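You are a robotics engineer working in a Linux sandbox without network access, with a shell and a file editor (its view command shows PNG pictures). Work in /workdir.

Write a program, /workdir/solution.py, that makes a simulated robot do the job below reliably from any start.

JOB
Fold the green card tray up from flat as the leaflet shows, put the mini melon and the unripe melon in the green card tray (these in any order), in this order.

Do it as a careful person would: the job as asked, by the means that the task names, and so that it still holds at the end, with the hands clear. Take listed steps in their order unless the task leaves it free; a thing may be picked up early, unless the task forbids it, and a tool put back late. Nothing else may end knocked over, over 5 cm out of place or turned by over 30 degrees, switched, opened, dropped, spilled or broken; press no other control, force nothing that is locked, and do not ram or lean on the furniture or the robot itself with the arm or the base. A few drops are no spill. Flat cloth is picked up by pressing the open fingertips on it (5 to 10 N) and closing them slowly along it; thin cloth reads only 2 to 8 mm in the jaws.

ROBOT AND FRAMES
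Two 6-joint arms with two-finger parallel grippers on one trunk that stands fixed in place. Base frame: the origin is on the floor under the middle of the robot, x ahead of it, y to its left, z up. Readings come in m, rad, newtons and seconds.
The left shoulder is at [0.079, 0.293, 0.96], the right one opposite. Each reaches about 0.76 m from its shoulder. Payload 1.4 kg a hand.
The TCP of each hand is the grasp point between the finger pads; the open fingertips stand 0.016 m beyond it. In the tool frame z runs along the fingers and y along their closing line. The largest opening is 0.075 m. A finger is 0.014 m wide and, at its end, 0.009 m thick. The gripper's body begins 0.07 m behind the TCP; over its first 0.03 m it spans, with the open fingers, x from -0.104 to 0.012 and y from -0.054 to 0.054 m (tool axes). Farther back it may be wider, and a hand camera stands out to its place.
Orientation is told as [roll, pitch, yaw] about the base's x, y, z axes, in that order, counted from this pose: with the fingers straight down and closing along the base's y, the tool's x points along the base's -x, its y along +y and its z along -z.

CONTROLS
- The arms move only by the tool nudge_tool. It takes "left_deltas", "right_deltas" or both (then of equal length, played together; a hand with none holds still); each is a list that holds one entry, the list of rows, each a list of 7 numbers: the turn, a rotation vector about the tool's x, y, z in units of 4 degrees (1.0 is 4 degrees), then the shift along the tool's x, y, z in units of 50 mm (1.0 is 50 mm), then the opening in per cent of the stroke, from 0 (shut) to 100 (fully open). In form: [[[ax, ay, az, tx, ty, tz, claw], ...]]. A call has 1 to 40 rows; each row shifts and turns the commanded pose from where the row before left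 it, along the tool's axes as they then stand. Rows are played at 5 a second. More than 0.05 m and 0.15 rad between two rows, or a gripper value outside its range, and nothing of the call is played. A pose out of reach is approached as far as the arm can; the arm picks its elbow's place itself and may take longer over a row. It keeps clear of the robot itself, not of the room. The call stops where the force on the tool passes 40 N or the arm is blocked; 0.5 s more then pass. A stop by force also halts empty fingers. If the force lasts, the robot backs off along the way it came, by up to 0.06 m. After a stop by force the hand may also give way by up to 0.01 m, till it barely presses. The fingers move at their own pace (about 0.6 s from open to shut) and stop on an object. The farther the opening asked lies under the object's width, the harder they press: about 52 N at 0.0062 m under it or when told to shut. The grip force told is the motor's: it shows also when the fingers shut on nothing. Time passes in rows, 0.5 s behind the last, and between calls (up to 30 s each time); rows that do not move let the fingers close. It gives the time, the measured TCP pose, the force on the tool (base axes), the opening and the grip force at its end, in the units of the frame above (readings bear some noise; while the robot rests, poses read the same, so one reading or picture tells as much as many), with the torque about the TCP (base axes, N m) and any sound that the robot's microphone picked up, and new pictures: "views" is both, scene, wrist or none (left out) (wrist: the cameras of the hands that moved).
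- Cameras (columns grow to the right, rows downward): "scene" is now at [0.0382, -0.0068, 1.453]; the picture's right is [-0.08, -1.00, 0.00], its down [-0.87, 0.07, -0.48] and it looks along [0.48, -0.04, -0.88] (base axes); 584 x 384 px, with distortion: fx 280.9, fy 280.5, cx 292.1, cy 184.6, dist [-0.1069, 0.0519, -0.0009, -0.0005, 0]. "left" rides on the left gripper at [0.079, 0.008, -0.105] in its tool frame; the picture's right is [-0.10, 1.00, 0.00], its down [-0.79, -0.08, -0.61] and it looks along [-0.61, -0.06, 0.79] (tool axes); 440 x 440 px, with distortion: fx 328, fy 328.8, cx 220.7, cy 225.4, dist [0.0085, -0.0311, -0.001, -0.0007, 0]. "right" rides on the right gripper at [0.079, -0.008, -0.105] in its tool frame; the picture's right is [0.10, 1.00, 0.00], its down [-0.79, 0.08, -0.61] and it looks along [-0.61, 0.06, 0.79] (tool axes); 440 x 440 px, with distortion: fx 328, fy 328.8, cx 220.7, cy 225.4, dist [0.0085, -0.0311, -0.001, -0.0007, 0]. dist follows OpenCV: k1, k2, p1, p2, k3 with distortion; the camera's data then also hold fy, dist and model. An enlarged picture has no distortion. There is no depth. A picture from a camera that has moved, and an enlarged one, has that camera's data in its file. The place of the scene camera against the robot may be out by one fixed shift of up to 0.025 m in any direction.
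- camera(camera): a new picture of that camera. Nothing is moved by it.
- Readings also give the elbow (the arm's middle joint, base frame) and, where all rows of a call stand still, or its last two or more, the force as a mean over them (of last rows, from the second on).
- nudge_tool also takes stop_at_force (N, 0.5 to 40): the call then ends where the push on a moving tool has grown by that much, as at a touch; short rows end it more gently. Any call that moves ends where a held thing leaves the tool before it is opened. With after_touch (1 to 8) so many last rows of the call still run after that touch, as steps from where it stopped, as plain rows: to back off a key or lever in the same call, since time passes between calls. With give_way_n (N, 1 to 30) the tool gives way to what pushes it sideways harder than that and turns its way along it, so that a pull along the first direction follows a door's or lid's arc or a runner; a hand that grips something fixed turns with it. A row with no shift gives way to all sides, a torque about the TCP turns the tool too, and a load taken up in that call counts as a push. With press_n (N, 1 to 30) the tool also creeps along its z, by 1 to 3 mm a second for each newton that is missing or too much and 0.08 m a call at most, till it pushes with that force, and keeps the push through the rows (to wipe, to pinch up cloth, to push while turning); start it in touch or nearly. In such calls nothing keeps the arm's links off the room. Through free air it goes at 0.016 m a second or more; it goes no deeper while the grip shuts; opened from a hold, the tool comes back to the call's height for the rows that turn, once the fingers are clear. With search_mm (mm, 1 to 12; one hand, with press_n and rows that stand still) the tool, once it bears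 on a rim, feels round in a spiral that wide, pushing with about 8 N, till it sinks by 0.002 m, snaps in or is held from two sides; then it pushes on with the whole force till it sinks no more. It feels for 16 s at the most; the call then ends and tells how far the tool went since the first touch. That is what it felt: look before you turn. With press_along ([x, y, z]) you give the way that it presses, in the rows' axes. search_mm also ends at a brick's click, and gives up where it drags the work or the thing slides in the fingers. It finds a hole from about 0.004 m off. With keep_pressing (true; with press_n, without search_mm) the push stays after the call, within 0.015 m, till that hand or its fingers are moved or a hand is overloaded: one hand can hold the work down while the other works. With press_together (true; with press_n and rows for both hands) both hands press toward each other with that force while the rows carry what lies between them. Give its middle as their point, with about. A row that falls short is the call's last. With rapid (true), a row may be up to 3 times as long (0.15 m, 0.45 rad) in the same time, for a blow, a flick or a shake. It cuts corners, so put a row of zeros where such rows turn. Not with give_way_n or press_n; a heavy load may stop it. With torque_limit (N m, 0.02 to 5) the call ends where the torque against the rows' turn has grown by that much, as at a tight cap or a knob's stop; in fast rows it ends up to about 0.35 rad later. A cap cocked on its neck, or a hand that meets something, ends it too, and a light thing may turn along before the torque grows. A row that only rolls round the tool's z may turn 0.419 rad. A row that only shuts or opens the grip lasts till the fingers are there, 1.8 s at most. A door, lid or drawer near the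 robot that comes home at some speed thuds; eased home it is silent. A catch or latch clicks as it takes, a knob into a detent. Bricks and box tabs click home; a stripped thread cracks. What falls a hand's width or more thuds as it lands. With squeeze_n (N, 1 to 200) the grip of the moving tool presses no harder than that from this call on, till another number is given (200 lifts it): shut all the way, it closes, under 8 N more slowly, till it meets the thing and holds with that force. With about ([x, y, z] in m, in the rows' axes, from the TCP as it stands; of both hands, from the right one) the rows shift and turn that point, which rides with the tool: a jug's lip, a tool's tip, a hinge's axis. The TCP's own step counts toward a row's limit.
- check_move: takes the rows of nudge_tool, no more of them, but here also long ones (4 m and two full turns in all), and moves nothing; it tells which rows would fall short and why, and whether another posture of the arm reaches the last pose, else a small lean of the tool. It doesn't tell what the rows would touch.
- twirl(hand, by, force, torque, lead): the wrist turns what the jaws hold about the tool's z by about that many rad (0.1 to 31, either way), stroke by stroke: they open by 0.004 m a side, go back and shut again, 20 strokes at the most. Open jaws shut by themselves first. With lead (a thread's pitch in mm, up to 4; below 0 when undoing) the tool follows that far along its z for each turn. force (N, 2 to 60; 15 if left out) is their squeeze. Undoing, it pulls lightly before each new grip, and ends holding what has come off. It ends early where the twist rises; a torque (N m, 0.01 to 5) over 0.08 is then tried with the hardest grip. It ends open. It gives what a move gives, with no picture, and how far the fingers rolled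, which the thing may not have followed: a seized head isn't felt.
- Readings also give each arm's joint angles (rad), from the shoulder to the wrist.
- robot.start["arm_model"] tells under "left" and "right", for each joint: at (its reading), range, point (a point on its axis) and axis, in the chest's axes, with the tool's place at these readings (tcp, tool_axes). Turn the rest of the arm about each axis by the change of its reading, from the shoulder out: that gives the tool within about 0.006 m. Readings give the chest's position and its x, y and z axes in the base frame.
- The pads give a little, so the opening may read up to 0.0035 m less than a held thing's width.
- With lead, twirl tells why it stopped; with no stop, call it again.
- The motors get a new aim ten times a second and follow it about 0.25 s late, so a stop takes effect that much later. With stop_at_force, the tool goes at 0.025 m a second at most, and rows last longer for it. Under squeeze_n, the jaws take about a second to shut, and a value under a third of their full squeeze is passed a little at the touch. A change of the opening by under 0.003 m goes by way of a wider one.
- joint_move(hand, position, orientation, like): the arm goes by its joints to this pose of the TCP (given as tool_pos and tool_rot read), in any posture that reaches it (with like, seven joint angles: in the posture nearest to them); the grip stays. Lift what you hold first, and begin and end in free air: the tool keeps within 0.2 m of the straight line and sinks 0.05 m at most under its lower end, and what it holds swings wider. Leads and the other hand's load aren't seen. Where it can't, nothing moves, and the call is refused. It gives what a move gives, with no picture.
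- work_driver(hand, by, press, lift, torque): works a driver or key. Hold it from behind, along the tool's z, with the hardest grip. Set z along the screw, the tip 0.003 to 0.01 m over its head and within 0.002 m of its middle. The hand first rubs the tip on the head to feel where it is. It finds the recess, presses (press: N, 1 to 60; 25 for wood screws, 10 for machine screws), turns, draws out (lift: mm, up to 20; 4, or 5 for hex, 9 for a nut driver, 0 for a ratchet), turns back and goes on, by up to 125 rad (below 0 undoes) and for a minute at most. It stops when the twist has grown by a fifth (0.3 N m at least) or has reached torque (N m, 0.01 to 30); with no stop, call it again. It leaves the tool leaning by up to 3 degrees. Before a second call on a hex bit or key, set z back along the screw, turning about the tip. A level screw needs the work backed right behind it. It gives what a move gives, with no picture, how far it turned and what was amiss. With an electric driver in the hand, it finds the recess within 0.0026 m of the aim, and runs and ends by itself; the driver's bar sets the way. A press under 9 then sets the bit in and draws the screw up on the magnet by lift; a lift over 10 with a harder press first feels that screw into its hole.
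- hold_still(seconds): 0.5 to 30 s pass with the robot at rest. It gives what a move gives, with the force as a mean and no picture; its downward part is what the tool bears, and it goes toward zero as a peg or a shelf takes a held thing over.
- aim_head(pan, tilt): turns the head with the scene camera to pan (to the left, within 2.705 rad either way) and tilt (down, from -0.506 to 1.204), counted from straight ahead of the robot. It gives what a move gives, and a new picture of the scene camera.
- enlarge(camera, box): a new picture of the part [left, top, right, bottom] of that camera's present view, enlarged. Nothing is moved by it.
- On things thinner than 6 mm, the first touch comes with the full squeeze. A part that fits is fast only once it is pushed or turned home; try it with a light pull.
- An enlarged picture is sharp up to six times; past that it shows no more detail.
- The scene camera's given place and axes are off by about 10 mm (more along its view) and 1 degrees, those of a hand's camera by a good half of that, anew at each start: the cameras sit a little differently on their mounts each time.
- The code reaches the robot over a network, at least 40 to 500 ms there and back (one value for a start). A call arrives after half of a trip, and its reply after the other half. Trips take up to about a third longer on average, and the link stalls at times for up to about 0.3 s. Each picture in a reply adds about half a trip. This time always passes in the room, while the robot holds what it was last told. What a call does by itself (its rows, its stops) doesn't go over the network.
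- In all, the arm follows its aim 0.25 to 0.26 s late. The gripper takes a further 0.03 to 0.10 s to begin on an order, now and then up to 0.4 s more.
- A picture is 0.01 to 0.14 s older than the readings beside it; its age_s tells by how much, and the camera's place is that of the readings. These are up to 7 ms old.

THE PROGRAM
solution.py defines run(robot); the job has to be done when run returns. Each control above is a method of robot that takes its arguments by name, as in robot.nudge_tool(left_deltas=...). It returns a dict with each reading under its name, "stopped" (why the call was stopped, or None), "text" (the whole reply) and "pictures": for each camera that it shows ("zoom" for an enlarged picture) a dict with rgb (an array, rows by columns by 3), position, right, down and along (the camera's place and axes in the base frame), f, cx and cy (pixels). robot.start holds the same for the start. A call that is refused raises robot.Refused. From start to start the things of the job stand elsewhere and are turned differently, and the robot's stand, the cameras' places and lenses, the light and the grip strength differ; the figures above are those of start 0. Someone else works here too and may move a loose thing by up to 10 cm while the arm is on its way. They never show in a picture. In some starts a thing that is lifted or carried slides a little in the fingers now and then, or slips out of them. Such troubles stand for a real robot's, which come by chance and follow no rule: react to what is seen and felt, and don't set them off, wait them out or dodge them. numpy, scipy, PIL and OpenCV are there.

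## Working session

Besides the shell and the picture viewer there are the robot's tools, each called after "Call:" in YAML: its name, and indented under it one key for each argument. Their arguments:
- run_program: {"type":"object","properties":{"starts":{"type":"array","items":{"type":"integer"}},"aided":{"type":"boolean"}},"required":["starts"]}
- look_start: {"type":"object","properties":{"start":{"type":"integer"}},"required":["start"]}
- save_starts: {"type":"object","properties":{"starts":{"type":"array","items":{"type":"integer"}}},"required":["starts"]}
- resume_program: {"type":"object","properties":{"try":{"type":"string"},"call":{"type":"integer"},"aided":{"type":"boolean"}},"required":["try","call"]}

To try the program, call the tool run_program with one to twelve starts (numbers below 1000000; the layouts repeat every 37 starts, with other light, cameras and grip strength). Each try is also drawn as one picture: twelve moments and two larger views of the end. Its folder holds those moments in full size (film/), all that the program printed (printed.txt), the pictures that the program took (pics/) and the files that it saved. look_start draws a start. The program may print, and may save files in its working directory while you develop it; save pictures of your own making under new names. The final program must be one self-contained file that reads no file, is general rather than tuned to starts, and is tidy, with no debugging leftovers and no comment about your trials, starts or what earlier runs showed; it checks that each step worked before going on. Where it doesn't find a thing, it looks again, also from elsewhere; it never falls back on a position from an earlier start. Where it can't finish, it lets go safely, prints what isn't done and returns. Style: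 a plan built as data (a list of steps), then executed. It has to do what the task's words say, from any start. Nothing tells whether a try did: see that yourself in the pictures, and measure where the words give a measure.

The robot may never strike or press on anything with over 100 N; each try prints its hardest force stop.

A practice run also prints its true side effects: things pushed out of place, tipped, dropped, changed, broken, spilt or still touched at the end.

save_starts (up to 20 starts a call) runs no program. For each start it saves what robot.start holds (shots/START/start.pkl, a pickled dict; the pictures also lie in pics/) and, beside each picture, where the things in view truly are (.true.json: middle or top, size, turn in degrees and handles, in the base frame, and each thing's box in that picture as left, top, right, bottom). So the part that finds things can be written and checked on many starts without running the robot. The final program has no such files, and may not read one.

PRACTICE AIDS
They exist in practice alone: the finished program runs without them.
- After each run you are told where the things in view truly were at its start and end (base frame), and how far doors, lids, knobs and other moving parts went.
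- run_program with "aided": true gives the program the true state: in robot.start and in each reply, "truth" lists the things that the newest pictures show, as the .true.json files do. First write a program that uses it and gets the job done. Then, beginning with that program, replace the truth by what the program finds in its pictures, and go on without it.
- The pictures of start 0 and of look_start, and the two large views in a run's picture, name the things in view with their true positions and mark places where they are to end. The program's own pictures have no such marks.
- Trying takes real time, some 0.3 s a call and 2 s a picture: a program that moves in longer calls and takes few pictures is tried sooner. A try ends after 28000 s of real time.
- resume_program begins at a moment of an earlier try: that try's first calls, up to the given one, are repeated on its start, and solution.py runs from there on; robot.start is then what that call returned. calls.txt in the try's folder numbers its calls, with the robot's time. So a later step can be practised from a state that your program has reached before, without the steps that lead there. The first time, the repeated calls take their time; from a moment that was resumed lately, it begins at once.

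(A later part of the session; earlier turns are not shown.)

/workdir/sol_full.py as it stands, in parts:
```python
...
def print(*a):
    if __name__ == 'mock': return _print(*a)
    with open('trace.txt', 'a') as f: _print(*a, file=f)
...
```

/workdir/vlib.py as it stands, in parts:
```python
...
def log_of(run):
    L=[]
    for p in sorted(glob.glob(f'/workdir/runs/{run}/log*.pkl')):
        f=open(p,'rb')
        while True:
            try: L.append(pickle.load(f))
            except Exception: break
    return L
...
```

```bash
cd /workdir; python3 st.py 058; python3 tr.py 058 215 'ear of' | cut -c1-520
```

```text
186 L1 1211s liftfW swing D(42,11,-66) liftnW foldnW D(36,07,-77) foldfW D(37,08,-85) nEL fEL fEL nER D(36,05,-103) D(36,05,-103) fER strnW strfW liftR strnW raiseR liftR raiseR rollR[1p2c] liftL raiseL rollL[3p2c] picku layu!!(right hand was stopped: stopped ) picku layu pickm laym 
192 L7 1032s liftfW D(43,15,-66) liftnW foldnW D(40,11,-65) foldfW D(40,11,-85) nEL fEL nER D(40,12,-94) fER strfW liftR raiseR rollR[3p2c] liftL raiseL rollL[3p2c] slidetray D(38,09,-89) picku layu rollm pickm laym 
198 L13 1234s liftfW~ halfraisefW,togainroom D(36,20,-57) D(36,20,-57) D(36,20,-57) liftnW D(38,20,-47) foldnW foldfW!!(arms cannot reach that part of t) foldfW!!(arms cannot reach that part of t) D(31,13,-76) D(31,13,-76) foldfW D(36,-00,-80) nEL fEL nER D(34,-03,-69) D(34,-03,-69) fER!!(arms cannot reach that part of t) D(35,00,-88) fER strfW liftR D(36,-02,-85) nER~ liftR D(36,01,-83) liftR raiseR rollR[1p2c] liftL raiseL rollL[1p2c] pickm laym picku layu 
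200 L15 1084s D(38,07,-48) D(38,07,-48) liftfW liftnW foldnW D(36,03,-67) foldfW D(39,01,-84) nEL fEL nER D(33,-01,-71) fER strfW liftR raiseR rollR[1p2c] liftL raiseL rollL[3p2c] pickm laym rollu picku layu 
201 L16 1036s liftfW~ halfraisefW,togainroom D(35,-03,-64) D(35,-03,-64) liftnW foldnW foldfW D(38,-01,-86) nEL sqnEL fEL nER D(40,01,-106) fER strfW liftR liftR raiseR liftR raiseR rollR[1p2c] liftL raiseL rollL[1p2c] picku layu pickm laym 
203 L18 1194s liftfW D(42,14,-54) liftnW foldnW D(42,05,-63) foldfW D(39,09,-84) nEL fEL nER D(42,09,-97) fER strfW liftR raiseR rollR[3p2c] liftL raiseL rollL[1p2c] picku layu rollm rollm rollm pickm laym 
208 L23 951s liftfW D(37,09,-44) liftnW foldnW foldfW D(37,09,-84) nEL fEL nER fER strnW strfW liftR raiseR rollR[5p2c] liftL raiseL rollL[3p2c] picku layu pickm laym 
209 L24 1089s D(37,07,-46) liftfW D(40,03,-47) liftnW foldnW D(34,04,-67) foldfW D(37,01,-86) nEL!!(left hand was stopped: stopped i) nEL fEL nER fER strnW strfW liftR D(38,-02,-92) liftR raiseR rollR[1p2c] liftL raiseL rollL[1p2c] picku layu rollm pickm laym 
210 L25 1051s D(39,-04,-76) liftfW swing D(40,-01,-58) liftnW foldnW D(34,-04,-67) foldfW D(38,02,-85) nEL fEL~ fEL nER D(35,-00,-73) fER strfW liftR raiseR rollR[3p2c] liftL raiseL rollL[2p2c] pickm laym picku layu 
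215 L30 944s liftfW D(39,10,-35) liftnW foldnW D(39,05,-13) foldfW D(39,04,-82) D(39,04,-82)~ nEL fEL nER!!(right hand did not get down to i) nER D(42,05,-99) fER strfW strfW liftR D(42,09,-95) liftR D(43,05,-95) liftR D(43,09,-92) nER~ nER nER nER nER STOPPED
216 L31 1034s liftfW liftnW foldnW D(35,02,-78) foldfW D(36,-00,-88) nEL fEL nER D(33,-03,-68) fER strnW strnW strfW liftR raiseR rollR[5p2c] strnW liftL raiseL rollL[1p2c] picku layu pickm laym 
218 L33 1691s liftfW D(38,10,-26)~ halfraisefW,togainroom D(40,11,-25) liftnW foldnW D(41,09,-65) foldfW D(42,06,-84) nEL fEL nER D(42,06,-93) fER sqnEL sqnEL strfW liftR raiseR strnW rollR[5p2c] liftL raiseL rollL[5p0c] SEATL[5p0c] SEATL[5p0c] pickm laym rollu rollu picku layu 
--- 215
#191 400s turn in near ear of left end; aim r E-++30 E+-+12; aim l E-++30 E+-+12; hold [40 -3] l at [-166 -95 31] z(.32,-.00) x-17; pushed l [-87 -59 49] F[-0 2 0] w.0 (.384,.061,-78) W82,90 [-1 E156,-26] [+1 E-17,-26]; SEE l (.394,.058,-79) W83,90 [-1 E91,4 O3 I-1(t-0)] [+1 E-4,-28 O-2 I-3(t0)] E-++30 E+-+13
#210 436s turn in far ear of left end; aim r E-++30 E+-+14; aim l E-++29 E+-+14; hold [39 -4] l at [-170 63 30] z(.17,-.00) x-16; pushed l [-86 48 51] F[-2 -3 0] w.2 (.384,.061,-78) W82,80 [-1 E92,167] [+1 E-17,-26]; SEE l (.393,.058,-79) W84,79 [-1 E91,96 O3 I-1(t-0)] [+1 E-3,-29 O0 I-3(t-0)] E+-+14
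#233 483s turn in near ear of right end; aim l E+-+14 E++-4; aim r E+-+14 E++-4 O-+4; hold [-39 -0] r at [164 -79 31] z(-.17,-.00) x-164; !! right hand did not get down to its place; SEE l (.394,.056,-79) W72,79 [-1 E84,94 O3 I-1(t-0)] [+1 E-18,-27 O2 I-3(t-0)] s.89W off 12mm W--10 E---8 E-+-6
#263 526s turn in near ear of right end; aim l E---8 E-+-6; aim r E---8 E-+-6 O-+4; hold [0 -2] r at [161 -98 24] z(-.32,.16) x-147; pushed r [80 -68 50] F[1 1 2] w.3 (.385,.061,-78) W74,80 [-1 E92,99] [+1 E160,-26]; SEE r (.394,.058,-79) W75,79 [-1 E84,94 O4 I0(t-0)] [+1 E99,-26 O1 I-4(t-0)] E---8 E-+-6 E+-+4 O-+4
#283 drag to (.424,.058,-99) W; aim l E---8 E-+-5 O-+4; SEE l (.425,.065,-95) W90,80 [-1 E84,87 O2 I-1(t-0)] [+1 E96,-25 O3 I-3(t-0)] s.88W off 9mm E---8 E-+-12
#301 595s turn in far ear of right end; aim l E---8 E-+-12; aim r E---8 E-+-12; hold [-40 -1] r at [159 90 27] z(-.32,-.00) x-147; pushed r [82 53 52] F[4 -4 1] w.0 (.418,.066,-94) W89,71 [-1 E92,99] [+1 E95,155]; SEE r (.427,.067,-95) W90,73 [-1 E84,87] [+1 E95,92 O3 I-3(t-0)] E---8 E-+-12; SEE l (.426,.064,-95) W91,73 [-1 E91,102] [+1 E96,92 O2 I-3(t-0)]
#328 644s straighten far W; hold [0 -1] r at [89 84 46] z(-.19,.16) x-121; pushed r [89 85 49] F[-2 11 -3] w.1 (.418,.066,-94) W89,77 [-1 E92,99] [+1 E95,92]; SEE r (.426,.063,-95) W90,77 [-1 E91,99] [+1 E95,95 O1 I-4(t-0)]
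#347 670s straighten far W; hold [-0 -2] r at [90 81 47] z(-.19,.16) x-121; pushed r [90 85 49] F[-0 12 -0] w.0 (.418,.066,-94) W89,77 [-1 E92,99] [+1 E95,92]; SEE r (.427,.063,-95) W90,77 [-1 E91,99] [+1 E95,95 O1 I-5(t-0)]
#358 682s lift flap of right end; hold [-2 -3] r at [250 -3 -3] z(.10,.00) x-90; at edge 4 dz -9 False r [254 0 -9] F[9 -1 -0] w.0; lifted r [206 0 82] F[1 -2 -1] w.0 (.418,.066,-94) W89,77 [-1 E92,99] [+1 E95,92]; SEE r (.426,.059,-95) W90,77 [-1 E91,99 O2 I-1(t-0)] [+1 E96,94 O2 I-1(t0)]
#387 drag to (.429,.094,-95) W; SEE l (.432,.092,-94) W91,76 [-1 E91,99] [+1 E96,93 O2 I-1(t0)] s.88W off 9mm
#403 743s lift flap of right end; hold [-1 -4] r at [249 -3 -1] z(.10,.00) x-90; at edge 4 dz -7 False r [253 -0 -6] F[9 -2 0] w.0; lifted r [203 -1 83] F[2 -4 -0] w.0 (.425,.094,-94) W89,77 [-1 E92,99] [+1 E95,92]; SEE r (.434,.088,-95) W90,78 [-1 E90,99] [+1 E96,94 O2 I-2(t-0)]
#428 drag to (.431,.058,-95) W; SEE l (.434,.064,-91) W91,76 [-1 E90,99] [+1 E96,92 O2 I-2(t-0)] s.87W off 8mm
#444 796s lift flap of right end; hold [-3 -1] r at [250 -3 -1] z(.10,.00) x-90; at edge 5 dz -7 False r [253 -0 -8] F[8 -0 -1] w.0; lifted r [215 -2 85] F[5 -4 0] w.0 (.427,.065,-91) W89,77 [+1 E95,92 O27 I28(t14)]; SEE r (.437,.060,-92) W89,78 [-1 E90,99 O3 I-1(t-0)] [+1 E98,94 O6 I-6(t-2)]
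#469 drag to (.438,.095,-92) W; SEE l (.442,.078,-91) W91,76 [-1 E90,60 O3 I-1(t-0)] [+1 E-5,106 O5 I-6(t-2)] s.69W off 19mm E-+-39 E+--100 E+++14
#487 850s turn in near ear of right end; aim l E-+-39 E+--100 E+++14; aim r s.76W off 14mm E---22 E-+-39 E+--98; MOVED tray is not as it was l [-43 -4 2] F[-3 -3 19] w.1
#500 869s turn in near ear of right end; aim r E---22 E-+-39 E+--97; hold [-43 -5] r at [163 -78 32] z(.00,.00) x-150; pushed r [81 -58 46] F[-2 4 -0] w.0 (.435,.094,-91) W81,77 [-1 E92,99] [+1 E141,92 O6 I-3(t-2)]; SEE r (.439,.091,-90) W89,76 [-1 E70,60 O3 I-1(t-0)] [+1 E-2,94 O7 I-6(t-2)] W-+8 E---22 E-+-39 E+--97
#512 894s turn in near ear of right end; aim r s.62W off 10mm W-+7 E---23 E-+-39 E+--96; hold [-43 2] r at [163 -76 33] z(.00,.00) x-150; pushed r [80 -57 47] F[1 -2 0] w.2 (.435,.094,-91) W79,77 [-1 E92,99] [+1 E140,92 O6 I-3(t-2)]; SEE r (.439,.090,-90) W89,74 [-1 E70,60 O3 I-1(t-0)] [+1 E-3,95 O7 I-6(t-1)] W-+10 E---23 E-+-39 E+--99
#526 919s turn in near ear of right end; aim r s.59W off 10mm W-+10 E---23 E-+-39 E+--97 O-+4; hold [-43 4] r at [163 -76 32] z(.00,.00) x-150; pushed r [81 -56 46] F[-2 5 -0] w.0 (.435,.094,-91) W79,77 [-1 E92,99] [+1 E139,92 O6 I-3(t-1)]; SEE r (.438,.090,-89) W89,74 [-1 E69,60 O4 I0(t-0)] [+1 E-3,95 O7 I-6(t-1)] W-+11 E---23 E-+-39 E+--99 O-+4
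#540 944s turn in near ear of right end; aim r s.59W off 10mm W-+11 E---25 E-+-39 E+--97 O-+4; hold [-43 4] r at [163 -76 32] z(.00,.00) x-150; pushed r [80 -55 47] F[0 -0 0] w.0 (.435,.094,-91) W78,77 [-1 E92,99] [+1 E137,92 O6 I-3(t-1)]; SEE r (.438,.090,-89) W89,74 [-1 E67,60 O4 I0(t-0)] [+1 E-3,94 O7 I-6(t-1)] W-+11 E---25 E-+-39 E+--99 O-+4; Stopped: could not turn in near ear of right end Not done: close right end; close left end; bring tray within reach; put melons in tray.
```

```bash
cd /workdir; grep -A22 "roll the inner wall of the left" runs/058_start218/trace.txt | cut -c1-150; python3 t54.py | tail -12; cat t11.py
```

```text
== #566 1215s roll the inner wall of the left end over
   aim l  s0.74 d[ 1. -1.  1.] off 7mm E+-+7 E+++4
   hold [79. -1.] posture l at [-201.    1.   86.] z(0.00,0.00) x-90
   pushed l [-113.   -2.   26.] F[ 0. -0.  5.] w30.7 (0.423,0.075,-92) W91,88 [-1 E93,91 O90 I151(t99)] [+1 E90,90 O90 I179(t81)]
   pinched l [-118.   -1.   26.] F[ 1. -3.  3.] w8.1 O90.0 I180.1(t70)
   pressed l [-118.   -2.   23.] F[ 2. -1. 16.] w9.2 O89.7 I180.3(t80)
   pressed l [-118.   -2.   22.] F[ 2.  2. 20.] w9.2 O89.7 I180.3(t80)
   pinched l [-122.    0.   24.] F[ 0.  5. -1.] w8.7 O90.4 I180.4(t81)
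   pressed l [-121.   -0.   21.] F[-0. -1. 13.] w8.7 O90.4 I180.4(t81)
   pressed l [-122.   -0.   20.] F[-0.  0. 20.] w8.7 O90.4 I180.4(t81)
   pinched l [-122.   -0.   23.] F[-0.  1. -3.] w8.3 O90.0 I180.4(t82)
   pressed l [-122.    1.   18.] F[-2. -2.  8.] w9.3 O90.4 I180.4(t82)
   pressed l [-123.    0.   17.] F[-0. -2. 13.] w9.3 O90.4 I180.4(t82)
   pinched l [-123.    1.   23.] F[ 1.  4. -0.] w8.8 O90.2 I180.4(t81)
   pressed l [-123.    1.   18.] F[-0. -2.  9.] w9.0 O90.4 I180.4(t81)
   pressed l [-123.    0.   17.] F[ 1.  2. 16.] w9.1 O90.4 I180.4(t81)
   pinched l [-123.    1.   23.] F[-0. -1. -1.] w8.7 O90.1 I180.4(t82)
   pressed l [-122.    1.   18.] F[-1. -1.  9.] w8.7 O90.4 I180.4(t82)
   pressed l [-122.    1.   18.] F[ 0. -0. 14.] w8.7 O90.4 I180.4(t82)
   SEE l (0.424,0.058,-93) W92,87 [-1 E100,95 O89 I181(t82)] [+1 E96,93 O90 I180(t81)] s0.59W d[ 0. -1.  0.] off 9mm E--+10 E-++5 E+-+7 E+++4
   pressed rim l [-130.   -0.   51.] F[-2. -1. 10.] w0.1 O89.7 I179.3(t82)
   SEE l (0.424,0.054,-93) W93,86 [-1 E100,95 O89 I180(t82)] [+1 E96,93 O90 I180(t81)] s0.57W d[0. 0. 0.] off 10mm E--+10 E-++5 E+-+7 E+++4
== #628 1308s seat the tabs of the left end
056 139 in? 1p 2+0c t80>88 | in? 1p 2+0c t80>88
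058 186 in15 1p 2+0c t80>80 | in58 3p 2+0c t80>89
058 192 in? 3p 2+0c t81>90 | in? 3p 2+0c t80>81
058 198 in14 1p 2+0c t80>83 | in170 1p 2+0c t81>90
058 200 in? 1p 2+0c t80>90 | in? 3p 2+0c t80>83
058 201 in? 1p 2+0c t80>83 | in? 1p 2+0c t80>90
058 203 in8 3p 2+0c t80>89 | in201 1p 2+0c t80>90
058 208 in? 5p 0+2c t78>83 | in? 3p 2+0c t81>90
058 209 in? 1p 2+0c t80>85 | in? 1p 2+0c t81>85
058 210 in? 3p 2+0c t80>90 | in? 2p 2+0c t80>90
058 216 in? 5p 0+2c t73>85 | in? 1p 2+0c t80>92
058 218 in57 5p 0+2c t80>81 | in233 5p 0+0c t82>82 | in222 5p 0+0c t82>82 | in213 5p 0+0c t82>82
from vlib import *
run,a,b=sys.argv[1],int(sys.argv[2]),int(sys.argv[3])
for it in log_of(run):
    if it[0]=='call' and a<=it[1]<=b and not it[5]:
        k,r=it[3],it[4]; arm=next((n[:-7] for n in k if n.endswith('_deltas')),k.get('hand','left'))
        rows=np.array(k.get(arm+'_deltas',[[[0]*7]])[0])
        print(it[1],it[2][:5],arm[0],len(rows),f"len {length(rows[:,3:6]).sum()*50:.0f}",{n:v for n,v in k.items() if n in('press_n','squeeze_n')},f"{r['clock']:.1f}",*[f"{x[0]} {(pose_of(r,x).tip*1e3).round()} F{np.round(r[x+'_wrist_force'])} w{r[x+'_gripper_width']*1e3:.1f} g{r[x+'_finger_force']:.0f}" for x in ARMS],r['heard'])
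```

```bash
cd /workdir; cat > t59.py <<'E'
import re,glob,sys
rows=[]
for p in sorted(glob.glob('runs/0[5-9]*_start*/trace.txt')):
    if p[5:8]<(sys.argv[1] if len(sys.argv)>1 else '051'): continue
    for x in open(p).read().split('== '):
        if 'pressed rim' in x:
            n=lambda s:[float(v) for v in s.split()]
            a=re.findall(r'pressed [lr] \[([^]]*)\] F\[([^]]*)\][^\n]*\(t(-?\d+)\)',x); b=re.findall(r'pressed rim (\w) \[([^]]*)\] F\[([^]]*)\][^\n]*\(t(-?\d+)\)',x)
            if not a or not b: continue
            pa,pb,f=n(a[-1][0]),n(b[0][1]),n(b[0][2]); e=1 if pa[0]>0 else -1
            rows.append((int(b[0][3]),f"{p[5:-10].replace('_start',' ')} {b[0][0]} t{a[-1][2]}>{b[0][3]} u{e*pa[0]:.0f}>{e*pb[0]:.0f} h{pa[2]:.0f}>{pb[2]:.0f} Fu{e*f[0]:.0f} Fz{f[2]:.0f} {len(a)}"))
for _,r in sorted(rows): print(r)
E
python3 t59.py | awk '{printf "%-52s%s",$0,(NR%3?"":"\n")}'; echo; python3 - <<'E'
from vlib import *
for it in log_of('058_start218'):
    if it[0]=='call' and it[2]=='camera': print(it[4].keys()); break
E
grep -n "def pushing" -A14 src/a_arm.py | head -50
```

```text
054 69 r t59>32 u122>61 h12>60 Fu-0 Fz26 10         056 131 r t70>53 u118>129 h16>45 Fu-0 Fz1 10        056 117 r t76>76 u108>139 h21>39 Fu-2 Fz1 10        
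051 50 r t80>80 u116>117 h23>59 Fu2 Fz26 5          054 64 r t80>80 u114>123 h23>60 Fu1 Fz29 2          054 88 r t80>80 u118>121 h22>59 Fu1 Fz27 2          
058 186 r t80>80 u113>119 h27>62 Fu-0 Fz27 1        056 125 r t76>81 u119>120 h19>59 Fu2 Fz23 10        058 192 l t80>81 u127>128 h18>61 Fu-0 Fz27 6        
058 218 r t80>81 u124>121 h19>59 Fu4 Fz28 10        051 45 l t80>82 u123>125 h19>60 Fu-0 Fz28 8         056 128 l t82>82 u117>117 h22>62 Fu2 Fz27 1         
058 218 l t82>82 u120>133 h18>51 Fu2 Fz7 10         058 218 l t82>82 u120>137 h16>44 Fu0 Fz0 10         058 218 l t82>82 u122>130 h18>51 Fu2 Fz10 10        
051 51 r t80>83 u119>120 h19>59 Fu-0 Fz25 9         058 198 r t80>83 u115>117 h23>61 Fu1 Fz28 2         058 200 l t80>83 u125>130 h14>60 Fu2 Fz28 5         
058 201 r t80>83 u117>125 h23>60 Fu-0 Fz28 1        058 208 r t78>83 u113>117 h20>62 Fu3 Fz29 10        051 48 l t80>85 u117>117 h23>61 Fu2 Fz27 1          
054 46 r t81>85 u112>118 h24>62 Fu1 Fz29 2          054 72 r t80>85 u112>110 h23>59 Fu1 Fz25 2          058 209 l t81>85 u116>121 h21>60 Fu-0 Fz29 2        
058 209 r t80>85 u115>120 h25>62 Fu-0 Fz27 1        058 216 r t73>85 u111>114 h19>60 Fu1 Fz29 10        051 41 r t81>86 u120>121 h19>61 Fu1 Fz28 6          
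051 73 l t81>86 u129>131 h17>58 Fu2 Fz28 5          051 73 r t82>86 u117>118 h22>62 Fu0 Fz28 2          054 74 r t81>86 u117>119 h23>62 Fu0 Fz27 2          
056 114 r t80>86 u121>119 h18>62 Fu0 Fz29 6         051 21 r t81>87 u111>109 h22>61 Fu-0 Fz27 2         051 50 l t80>87 u123>125 h19>61 Fu2 Fz27 4          
056 137 l t81>87 u114>121 h24>62 Fu1 Fz28 1         054 46 l t80>88 u121>127 h24>60 Fu0 Fz25 1          054 74 l t80>88 u127>131 h22>62 Fu-0 Fz28 2         
054 79 l t81>88 u120>122 h23>63 Fu0 Fz26 1          056 122 l t81>88 u121>127 h22>61 Fu1 Fz28 1         056 139 l t80>88 u117>114 h24>60 Fu2 Fz26 2         
056 139 r t80>88 u117>122 h26>62 Fu-1 Fz27 1        051 45 r t80>89 u109>111 h23>59 Fu-1 Fz30 2         051 51 l t80>89 u117>118 h23>62 Fu0 Fz27 1          
051 56 r t78>89 u108>113 h24>62 Fu-2 Fz30 7         054 39 l t81>89 u120>125 h23>61 Fu-0 Fz27 2         054 39 r t81>89 u122>121 h23>62 Fu-0 Fz29 3         
054 59 l t81>89 u127>127 h24>64 Fu-0 Fz26 5         054 59 r t80>89 u115>119 h23>61 Fu-0 Fz28 2         054 72 l t81>89 u116>120 h25>62 Fu1 Fz27 1          
054 88 l t81>89 u112>121 h22>61 Fu-0 Fz29 1         056 125 l t81>89 u119>123 h22>61 Fu1 Fz28 1         056 137 r t80>89 u117>122 h25>61 Fu-1 Fz29 2        
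058 186 l t80>89 u120>118 h18>61 Fu0 Fz27 6         058 203 r t80>89 u116>113 h19>60 Fu-1 Fz28 6        056 117 r t77>90 u107>115 h23>63 Fu-1 Fz29 10       
056 123 r t81>90 u114>118 h21>62 Fu-0 Fz28 2        056 128 r t81>90 u113>117 h25>62 Fu-2 Fz27 2        058 192 r t81>90 u121>121 h22>62 Fu-1 Fz28 6        
058 198 l t81>90 u119>121 h22>61 Fu1 Fz29 1         058 200 r t80>90 u112>113 h22>61 Fu-0 Fz25 2        058 201 l t80>90 u118>121 h25>61 Fu-0 Fz29 1        
058 203 l t80>90 u121>123 h26>61 Fu-0 Fz26 1        058 208 l t81>90 u120>121 h20>62 Fu0 Fz27 5         058 210 l t80>90 u125>131 h19>61 Fu-0 Fz28 4        
058 210 r t80>90 u123>118 h21>64 Fu1 Fz29 6         054 64 l t82>91 u122>122 h22>63 Fu-0 Fz26 10        054 64 l t87>91 u122>122 h19>63 Fu-0 Fz25 10        
054 64 l t88>91 u121>122 h19>63 Fu-0 Fz24 10        056 114 l t80>91 u115>123 h18>59 Fu0 Fz32 2         056 123 l t80>91 u121>128 h23>63 Fu-1 Fz26 2        
051 21 l t78>92 u119>122 h20>62 Fu-0 Fz28 1         051 41 l t80>92 u123>123 h20>60 Fu-0 Fz28 4         051 48 r t80>92 u111>113 h28>62 Fu-1 Fz29 1         
051 56 l t80>92 u118>117 h22>61 Fu-0 Fz27 2         056 117 l t80>92 u113>117 h16>60 Fu0 Fz29 8         058 216 l t80>92 u115>122 h26>63 Fu-3 Fz27 1        
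056 122 r t81>93 u115>114 h24>62 Fu-0 Fz28 3        054 79 r t80>94 u114>119 h26>61 Fu-0 Fz27 1         
dict_keys(['stopped', 'clock', 'left_tool_pos', 'left_tool_rot', 'left_wrist_force', 'left_ft_torque', 'left_gripper_width', 'left_finger_force', 'left_joint angles', 'left_elbow', 'right_tool_pos', 'right_tool_rot', 'right_wrist_force', 'right_ft_torque', 'right_gripper_width', 'right_finger_force', 'right_joint angles', 'right_elbow', 'chest position', 'chest axes', 'truth', 'heard', "left joints allow a turn about the tool's z of", "right joints allow a turn about the tool's z of", 'taken'])
150:def pushing_joints(arm, pose, force):
151-    """The aim under which the soft joints hold this pose and push with the fingertips."""
152-    q = joints_for(arm, pose)
153-    _, points, directions = chain(arm, q)
154-    return q + np.moveaxis(dot(directions, np.cross(pose.tip - points, force)), 0, -1) / JOINT_STIFFNESS
155-
156-
157:def pushing(arm, pose, force):
158-    q = pushing_joints(arm, pose, force)
159-    return pose if np.isnan(q).any() else chain(arm, q, pose.opening)[0]
160-
161-
162-def raised(arm, q, height):
163-    """Joint angles on the way up till the fingertips are this high: straight up, but by the shoulder alone where that would
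164-    stretch the elbow or bend the wrist too far, for then the arm follows poorly."""
165-    way, pose = [q], chain(arm, q)[0]
166-    while pose.tip[2] < height and len(way) < 12:
167-        q = joints_for(arm, pose.shifted(UP * 0.025))
168-        easy = joint_room(q) > 0.05 and q[2] > min(way[0][2], 0.6) and q[3] < 1.26
169-        way.append(q if easy else way[-1] - [0, 0.05, 0, 0, 0, 0])
170-        pose = chain(arm, way[-1])[0]
171-    return way
```

```bash
cd /workdir; cat t17.py vlib.py t34.py | cut -c1-220; grep -c "SEE\|aim" runs/058*/trace.txt | tr '\n' ' '; grep -h -E "SEE|aim" runs/05[468]*/trace.txt | grep -oE " s0\.[0-9]" | sort | uniq -c
```

```text
"""replay logged pictures through the real Eyes: t17.py RUN_startN ... ; prints looks that end off the truth"""
import os; os.environ['OMP_NUM_THREADS']=os.environ['OPENBLAS_NUM_THREADS']='1'
from vlib import *
cv2.setNumThreads(1)
class FakeRobot: pass
class FakeRig(Rig):
    def __init__(s,L):
        st=next(it for it in L if it[0]=='start'); s.casts=st[2]; s.calls={it[1]:it for it in L if it[0]=='call'}
        s.robot=FakeRobot(); N=s.N
        s.robot.start=start(N) if os.path.exists(f'/workdir/shots/{N}/start.pkl') else None
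        if s.robot.start is None:
            first=lambda c: decode(next(it for it in L if it[0]=='call' and it[2]=='camera' and it[3]['camera']==c)[5])
            s.robot.start={**st[1],'pictures':{c:first(c) for c in('scene','left','right')}}
        s.reply=st[1]; s.span=[]
    def call(s,control,camera,**k):
        want=[n for n in s.span if s.calls[n][2]==control and s.calls[n][3]['camera']==camera] or [n for n in s.span if s.calls[n][3].get('camera')==camera]
        n=want[-1] if control=='enlarge' or camera=='scene' else want[0]
        s.reply={**s.calls[n][4],'pictures':{'zoom' if control=='enlarge' else camera:decode(s.calls[n][5])}}; return s.reply
def replay(run,each_look=None):
    L=log_of(run); FakeRig.N=int(run.split('start')[1]); rig=FakeRig(L); eyes=Eyes(rig); eyes.casts=rig.casts; out=[]
    last=next(it for it in L if it[0]=='calibrate')[1]; pics=[n for n in range(1,last+1) if rig.calls[n][5]]
    arms=[];hands=[]
    for arm in ARMS:
        V=[];P=[]
        for n in pics:
            if rig.calls[n][3]['camera']==arm: rig.span=[n]; V.append(eyes.hand(arm)); P.append(rig.pose(arm))
        for v in eyes.learn_mount(arm,V[-3:],P[-3:]): arms.append(arm); hands.append(v)
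    rig.span=pics; seen=eyes.calibrate(arms,hands)
    out.append(f'{run} survey {fmt(seen.tray)} {seen.share:.2f}'); prev=seen.tray
    looks=[it for it in L if it[0]=='sight']; bad=0; bias=None
    for it in looks:
        _,first,last,guess,arms,creases,search,serr,mounts,got,errs,share,true=it
        rig.span=[n for n in range(first,last+1) if rig.calls[n][5]]
        g=Tray.of(guess); s=eyes.sight(g,arms,creases,search)
        if each_look: each_look(it,s)
        T=Tray.of(got if true is None else true); d=np.degrees(s.tray.numbers()-T.numbers())[3:]
        if np.abs(d).max()>6 or s.share<.65: bad+=1; out.append(f"   {first} {creases[:1]} s{s.share:.2f} {off(s.tray,T)} | {fmt(T)[18:]}")
    out.append(f'   {bad} of {len(looks)}'); return out
if __name__=='__main__':
    from multiprocessing import Pool
    for out in Pool(2).imap(replay,sys.argv[1:]): print('\n'.join(out),flush=True)
import sys, glob, json, pickle, time, types
src=''.join(open(f).read() for f in sorted(glob.glob('/workdir/src/*.py')))+open('/workdir/dev.py').read()
G={'__name__':'mock'}; sys.modules['mock']=types.ModuleType('mock'); exec(compile(src,'all.py','exec'),G); open('/workdir/all.py','w').write(src)
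globals().update({k:v for k,v in G.items() if not k.startswith('__') and k!='print'})
def load(path):
    j=json.load(open(path[:-4]+'.json')); j['rgb']=cv2.imread(path)[...,::-1].copy(); return j
def things(n): return {t['name'].replace('green card tray ',''):t for c in('scene','left','right') for t in json.load(open(f'/workdir/shots/{n}/pics/000_{c}.true.json'))['things']}
def start(n): return pickle.load(open(f'/workdir/shots/{n}/start.pkl','rb'))
def picture_of(view):
    g=view.ratios[...,2]; r=g-view.ratios[...,0]; b=r-view.ratios[...,1]
    return np.clip(np.exp(np.dstack([b,g,r]))-6,0,255).astype('u1')
def overlay(view,tray,scale=1,text=''):
    im=cv2.resize(picture_of(view),None,fx=scale,fy=scale)
    ch,px,nr,sc=MODEL.borders(tray,view); off,hid=border_offsets(view,px,nr,sc,.006)
    for p,o,h in zip(px,off,hid):
        c=(0,255,255) if abs(o)<.0015 else (255,128,0) if h else (0,0,255)
        cv2.circle(im,tuple((((p+.5)*scale-.5)*8).astype(int)),10,c,-1,cv2.LINE_AA,3)
    cv2.putText(im,text,(4,16),0,.5,(255,255,255),1); return im
def montage(ims,cols,out='/workdir/v/a.png'):
    H=max(i.shape[0] for i in ims); W=max(i.shape[1] for i in ims); ims=[np.pad(i,((0,H-i.shape[0]),(0,W-i.shape[1]),(0,0))) for i in ims]
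    ims+=[ims[0]*0]*(-len(ims)%cols); cv2.imwrite(out,np.vstack([np.hstack(ims[i:i+cols]) for i in range(0,len(ims),cols)]))
def pose_of(r,arm): return Pose(np.array(r[arm+'_tool_pos']),Rotation.from_euler('xyz',r[arm+'_tool_rot']).as_matrix()@TOOL_DOWN,r[arm+'_gripper_width'])
def log_of(run):
    L=[]
    for p in sorted(glob.glob(f'/workdir/runs/{run}/log*.pkl')):
        f=open(p,'rb')
        while True:
            try: L.append(pickle.load(f))
            except Exception: break
    return L
def decode(p): return {**p,'rgb':cv2.imdecode(np.frombuffer(p['rgb'],'u1'),1)}
def shots_of(run,L=None):
    """call number -> (camera, picture, reply)"""
    return {it[1]:(it[3]['camera'],it[5],it[4]) for it in L or log_of(run) if it[0]=='call' and it[5]}
def show(run,ns,cols=4,scale=1):
    S=shots_of(run); ims=[]
    for n in ns:
        im=cv2.resize(decode(S[n][1])['rgb'][...,::-1],None,fx=scale,fy=scale,interpolation=cv2.INTER_AREA).copy(); cv2.putText(im,f'{n} {S[n][0]}',(4,16),0,.5,(255,255,255),1); ims.append(im)
    return ims
def balls_of(r): return np.vstack([arm_balls(a,np.delete(r[a+'_joint angles'],2),r[a+'_gripper_width']) for a in ARMS])
def scene_view(n):
    st=start(n); T=things(n); true=tray_from_truth(T); pic=st['pictures']['scene']; v=View.of(pic,colour_cast(pic),np.full(6,.02)).with_robot(balls_of(st))
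    _,e=refine(true,np.full(13,1e-5),[v],[first_error(true,v,(.06,.06,.1))],[.03,.02,.012,.008,.005,.003]); return v.moved(e[0])
"""t34.py RUN call : overlays of estimate and truth for the look that contains the call"""
exec(open('t17.py').read().split("if __name__")[0])
run,n=sys.argv[1],int(sys.argv[2])
def f(it,s):
    if it[1]<=n<=it[2]:
        T=Tray.of(it[-1]); print(fmt(s.tray),'|',fmt(T),s.share); T2=replace(s.tray,angles=T.angles)
        montage([overlay(v,t,500/max(v.ratios.shape[:2])) if 0 else cv2.resize(overlay(v,t),None,fx=560/max(v.ratios.shape[:2]),fy=560/max(v.ratios.shape[:2])) for t in (s.tray,T2) for v in s.views],len(s.views)); os._ex
import builtins,functools; print=functools.partial(builtins.print,flush=True)
replay(run,f)
runs/058_start186/trace.txt:76 runs/058_start192/trace.txt:59 runs/058_start198/trace.txt:83 runs/058_start200/trace.txt:62 runs/058_start201/trace.txt:67 runs/058_start203/trace.txt:57 runs/058_start208/trace.txt:56 runs/058_start209/trace.txt:68 runs/058_start210/trace.txt:65 runs/058_start215/trace.txt:68 runs/058_start216/trace.txt:64 runs/058_start218/trace.txt:81       1  s0.3
      6  s0.4
     19  s0.5
     51  s0.6
    282  s0.7
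   1011  s0.8
    793  s0.9
```

```bash
cd /workdir; sed -i 's/s=eyes.sight(g,arms,creases,search)/s=eyes.sight(g,arms,creases,search,False)/' t17.py; time python3 t34.py 058_start215 485
```

```text
(0.442,0.078,-91) W91,76 [-1 E90,60 O3 I-1] [+1 E-5,106 O5 I-6] | (0.434,0.095,-91) W89,77 [-1 E92,99 O0 I0] [+1 E95,92 O6 I-3] 0.6883462892913383
real	0m53.810s
user	0m50.732s
sys	0m2.700s
```

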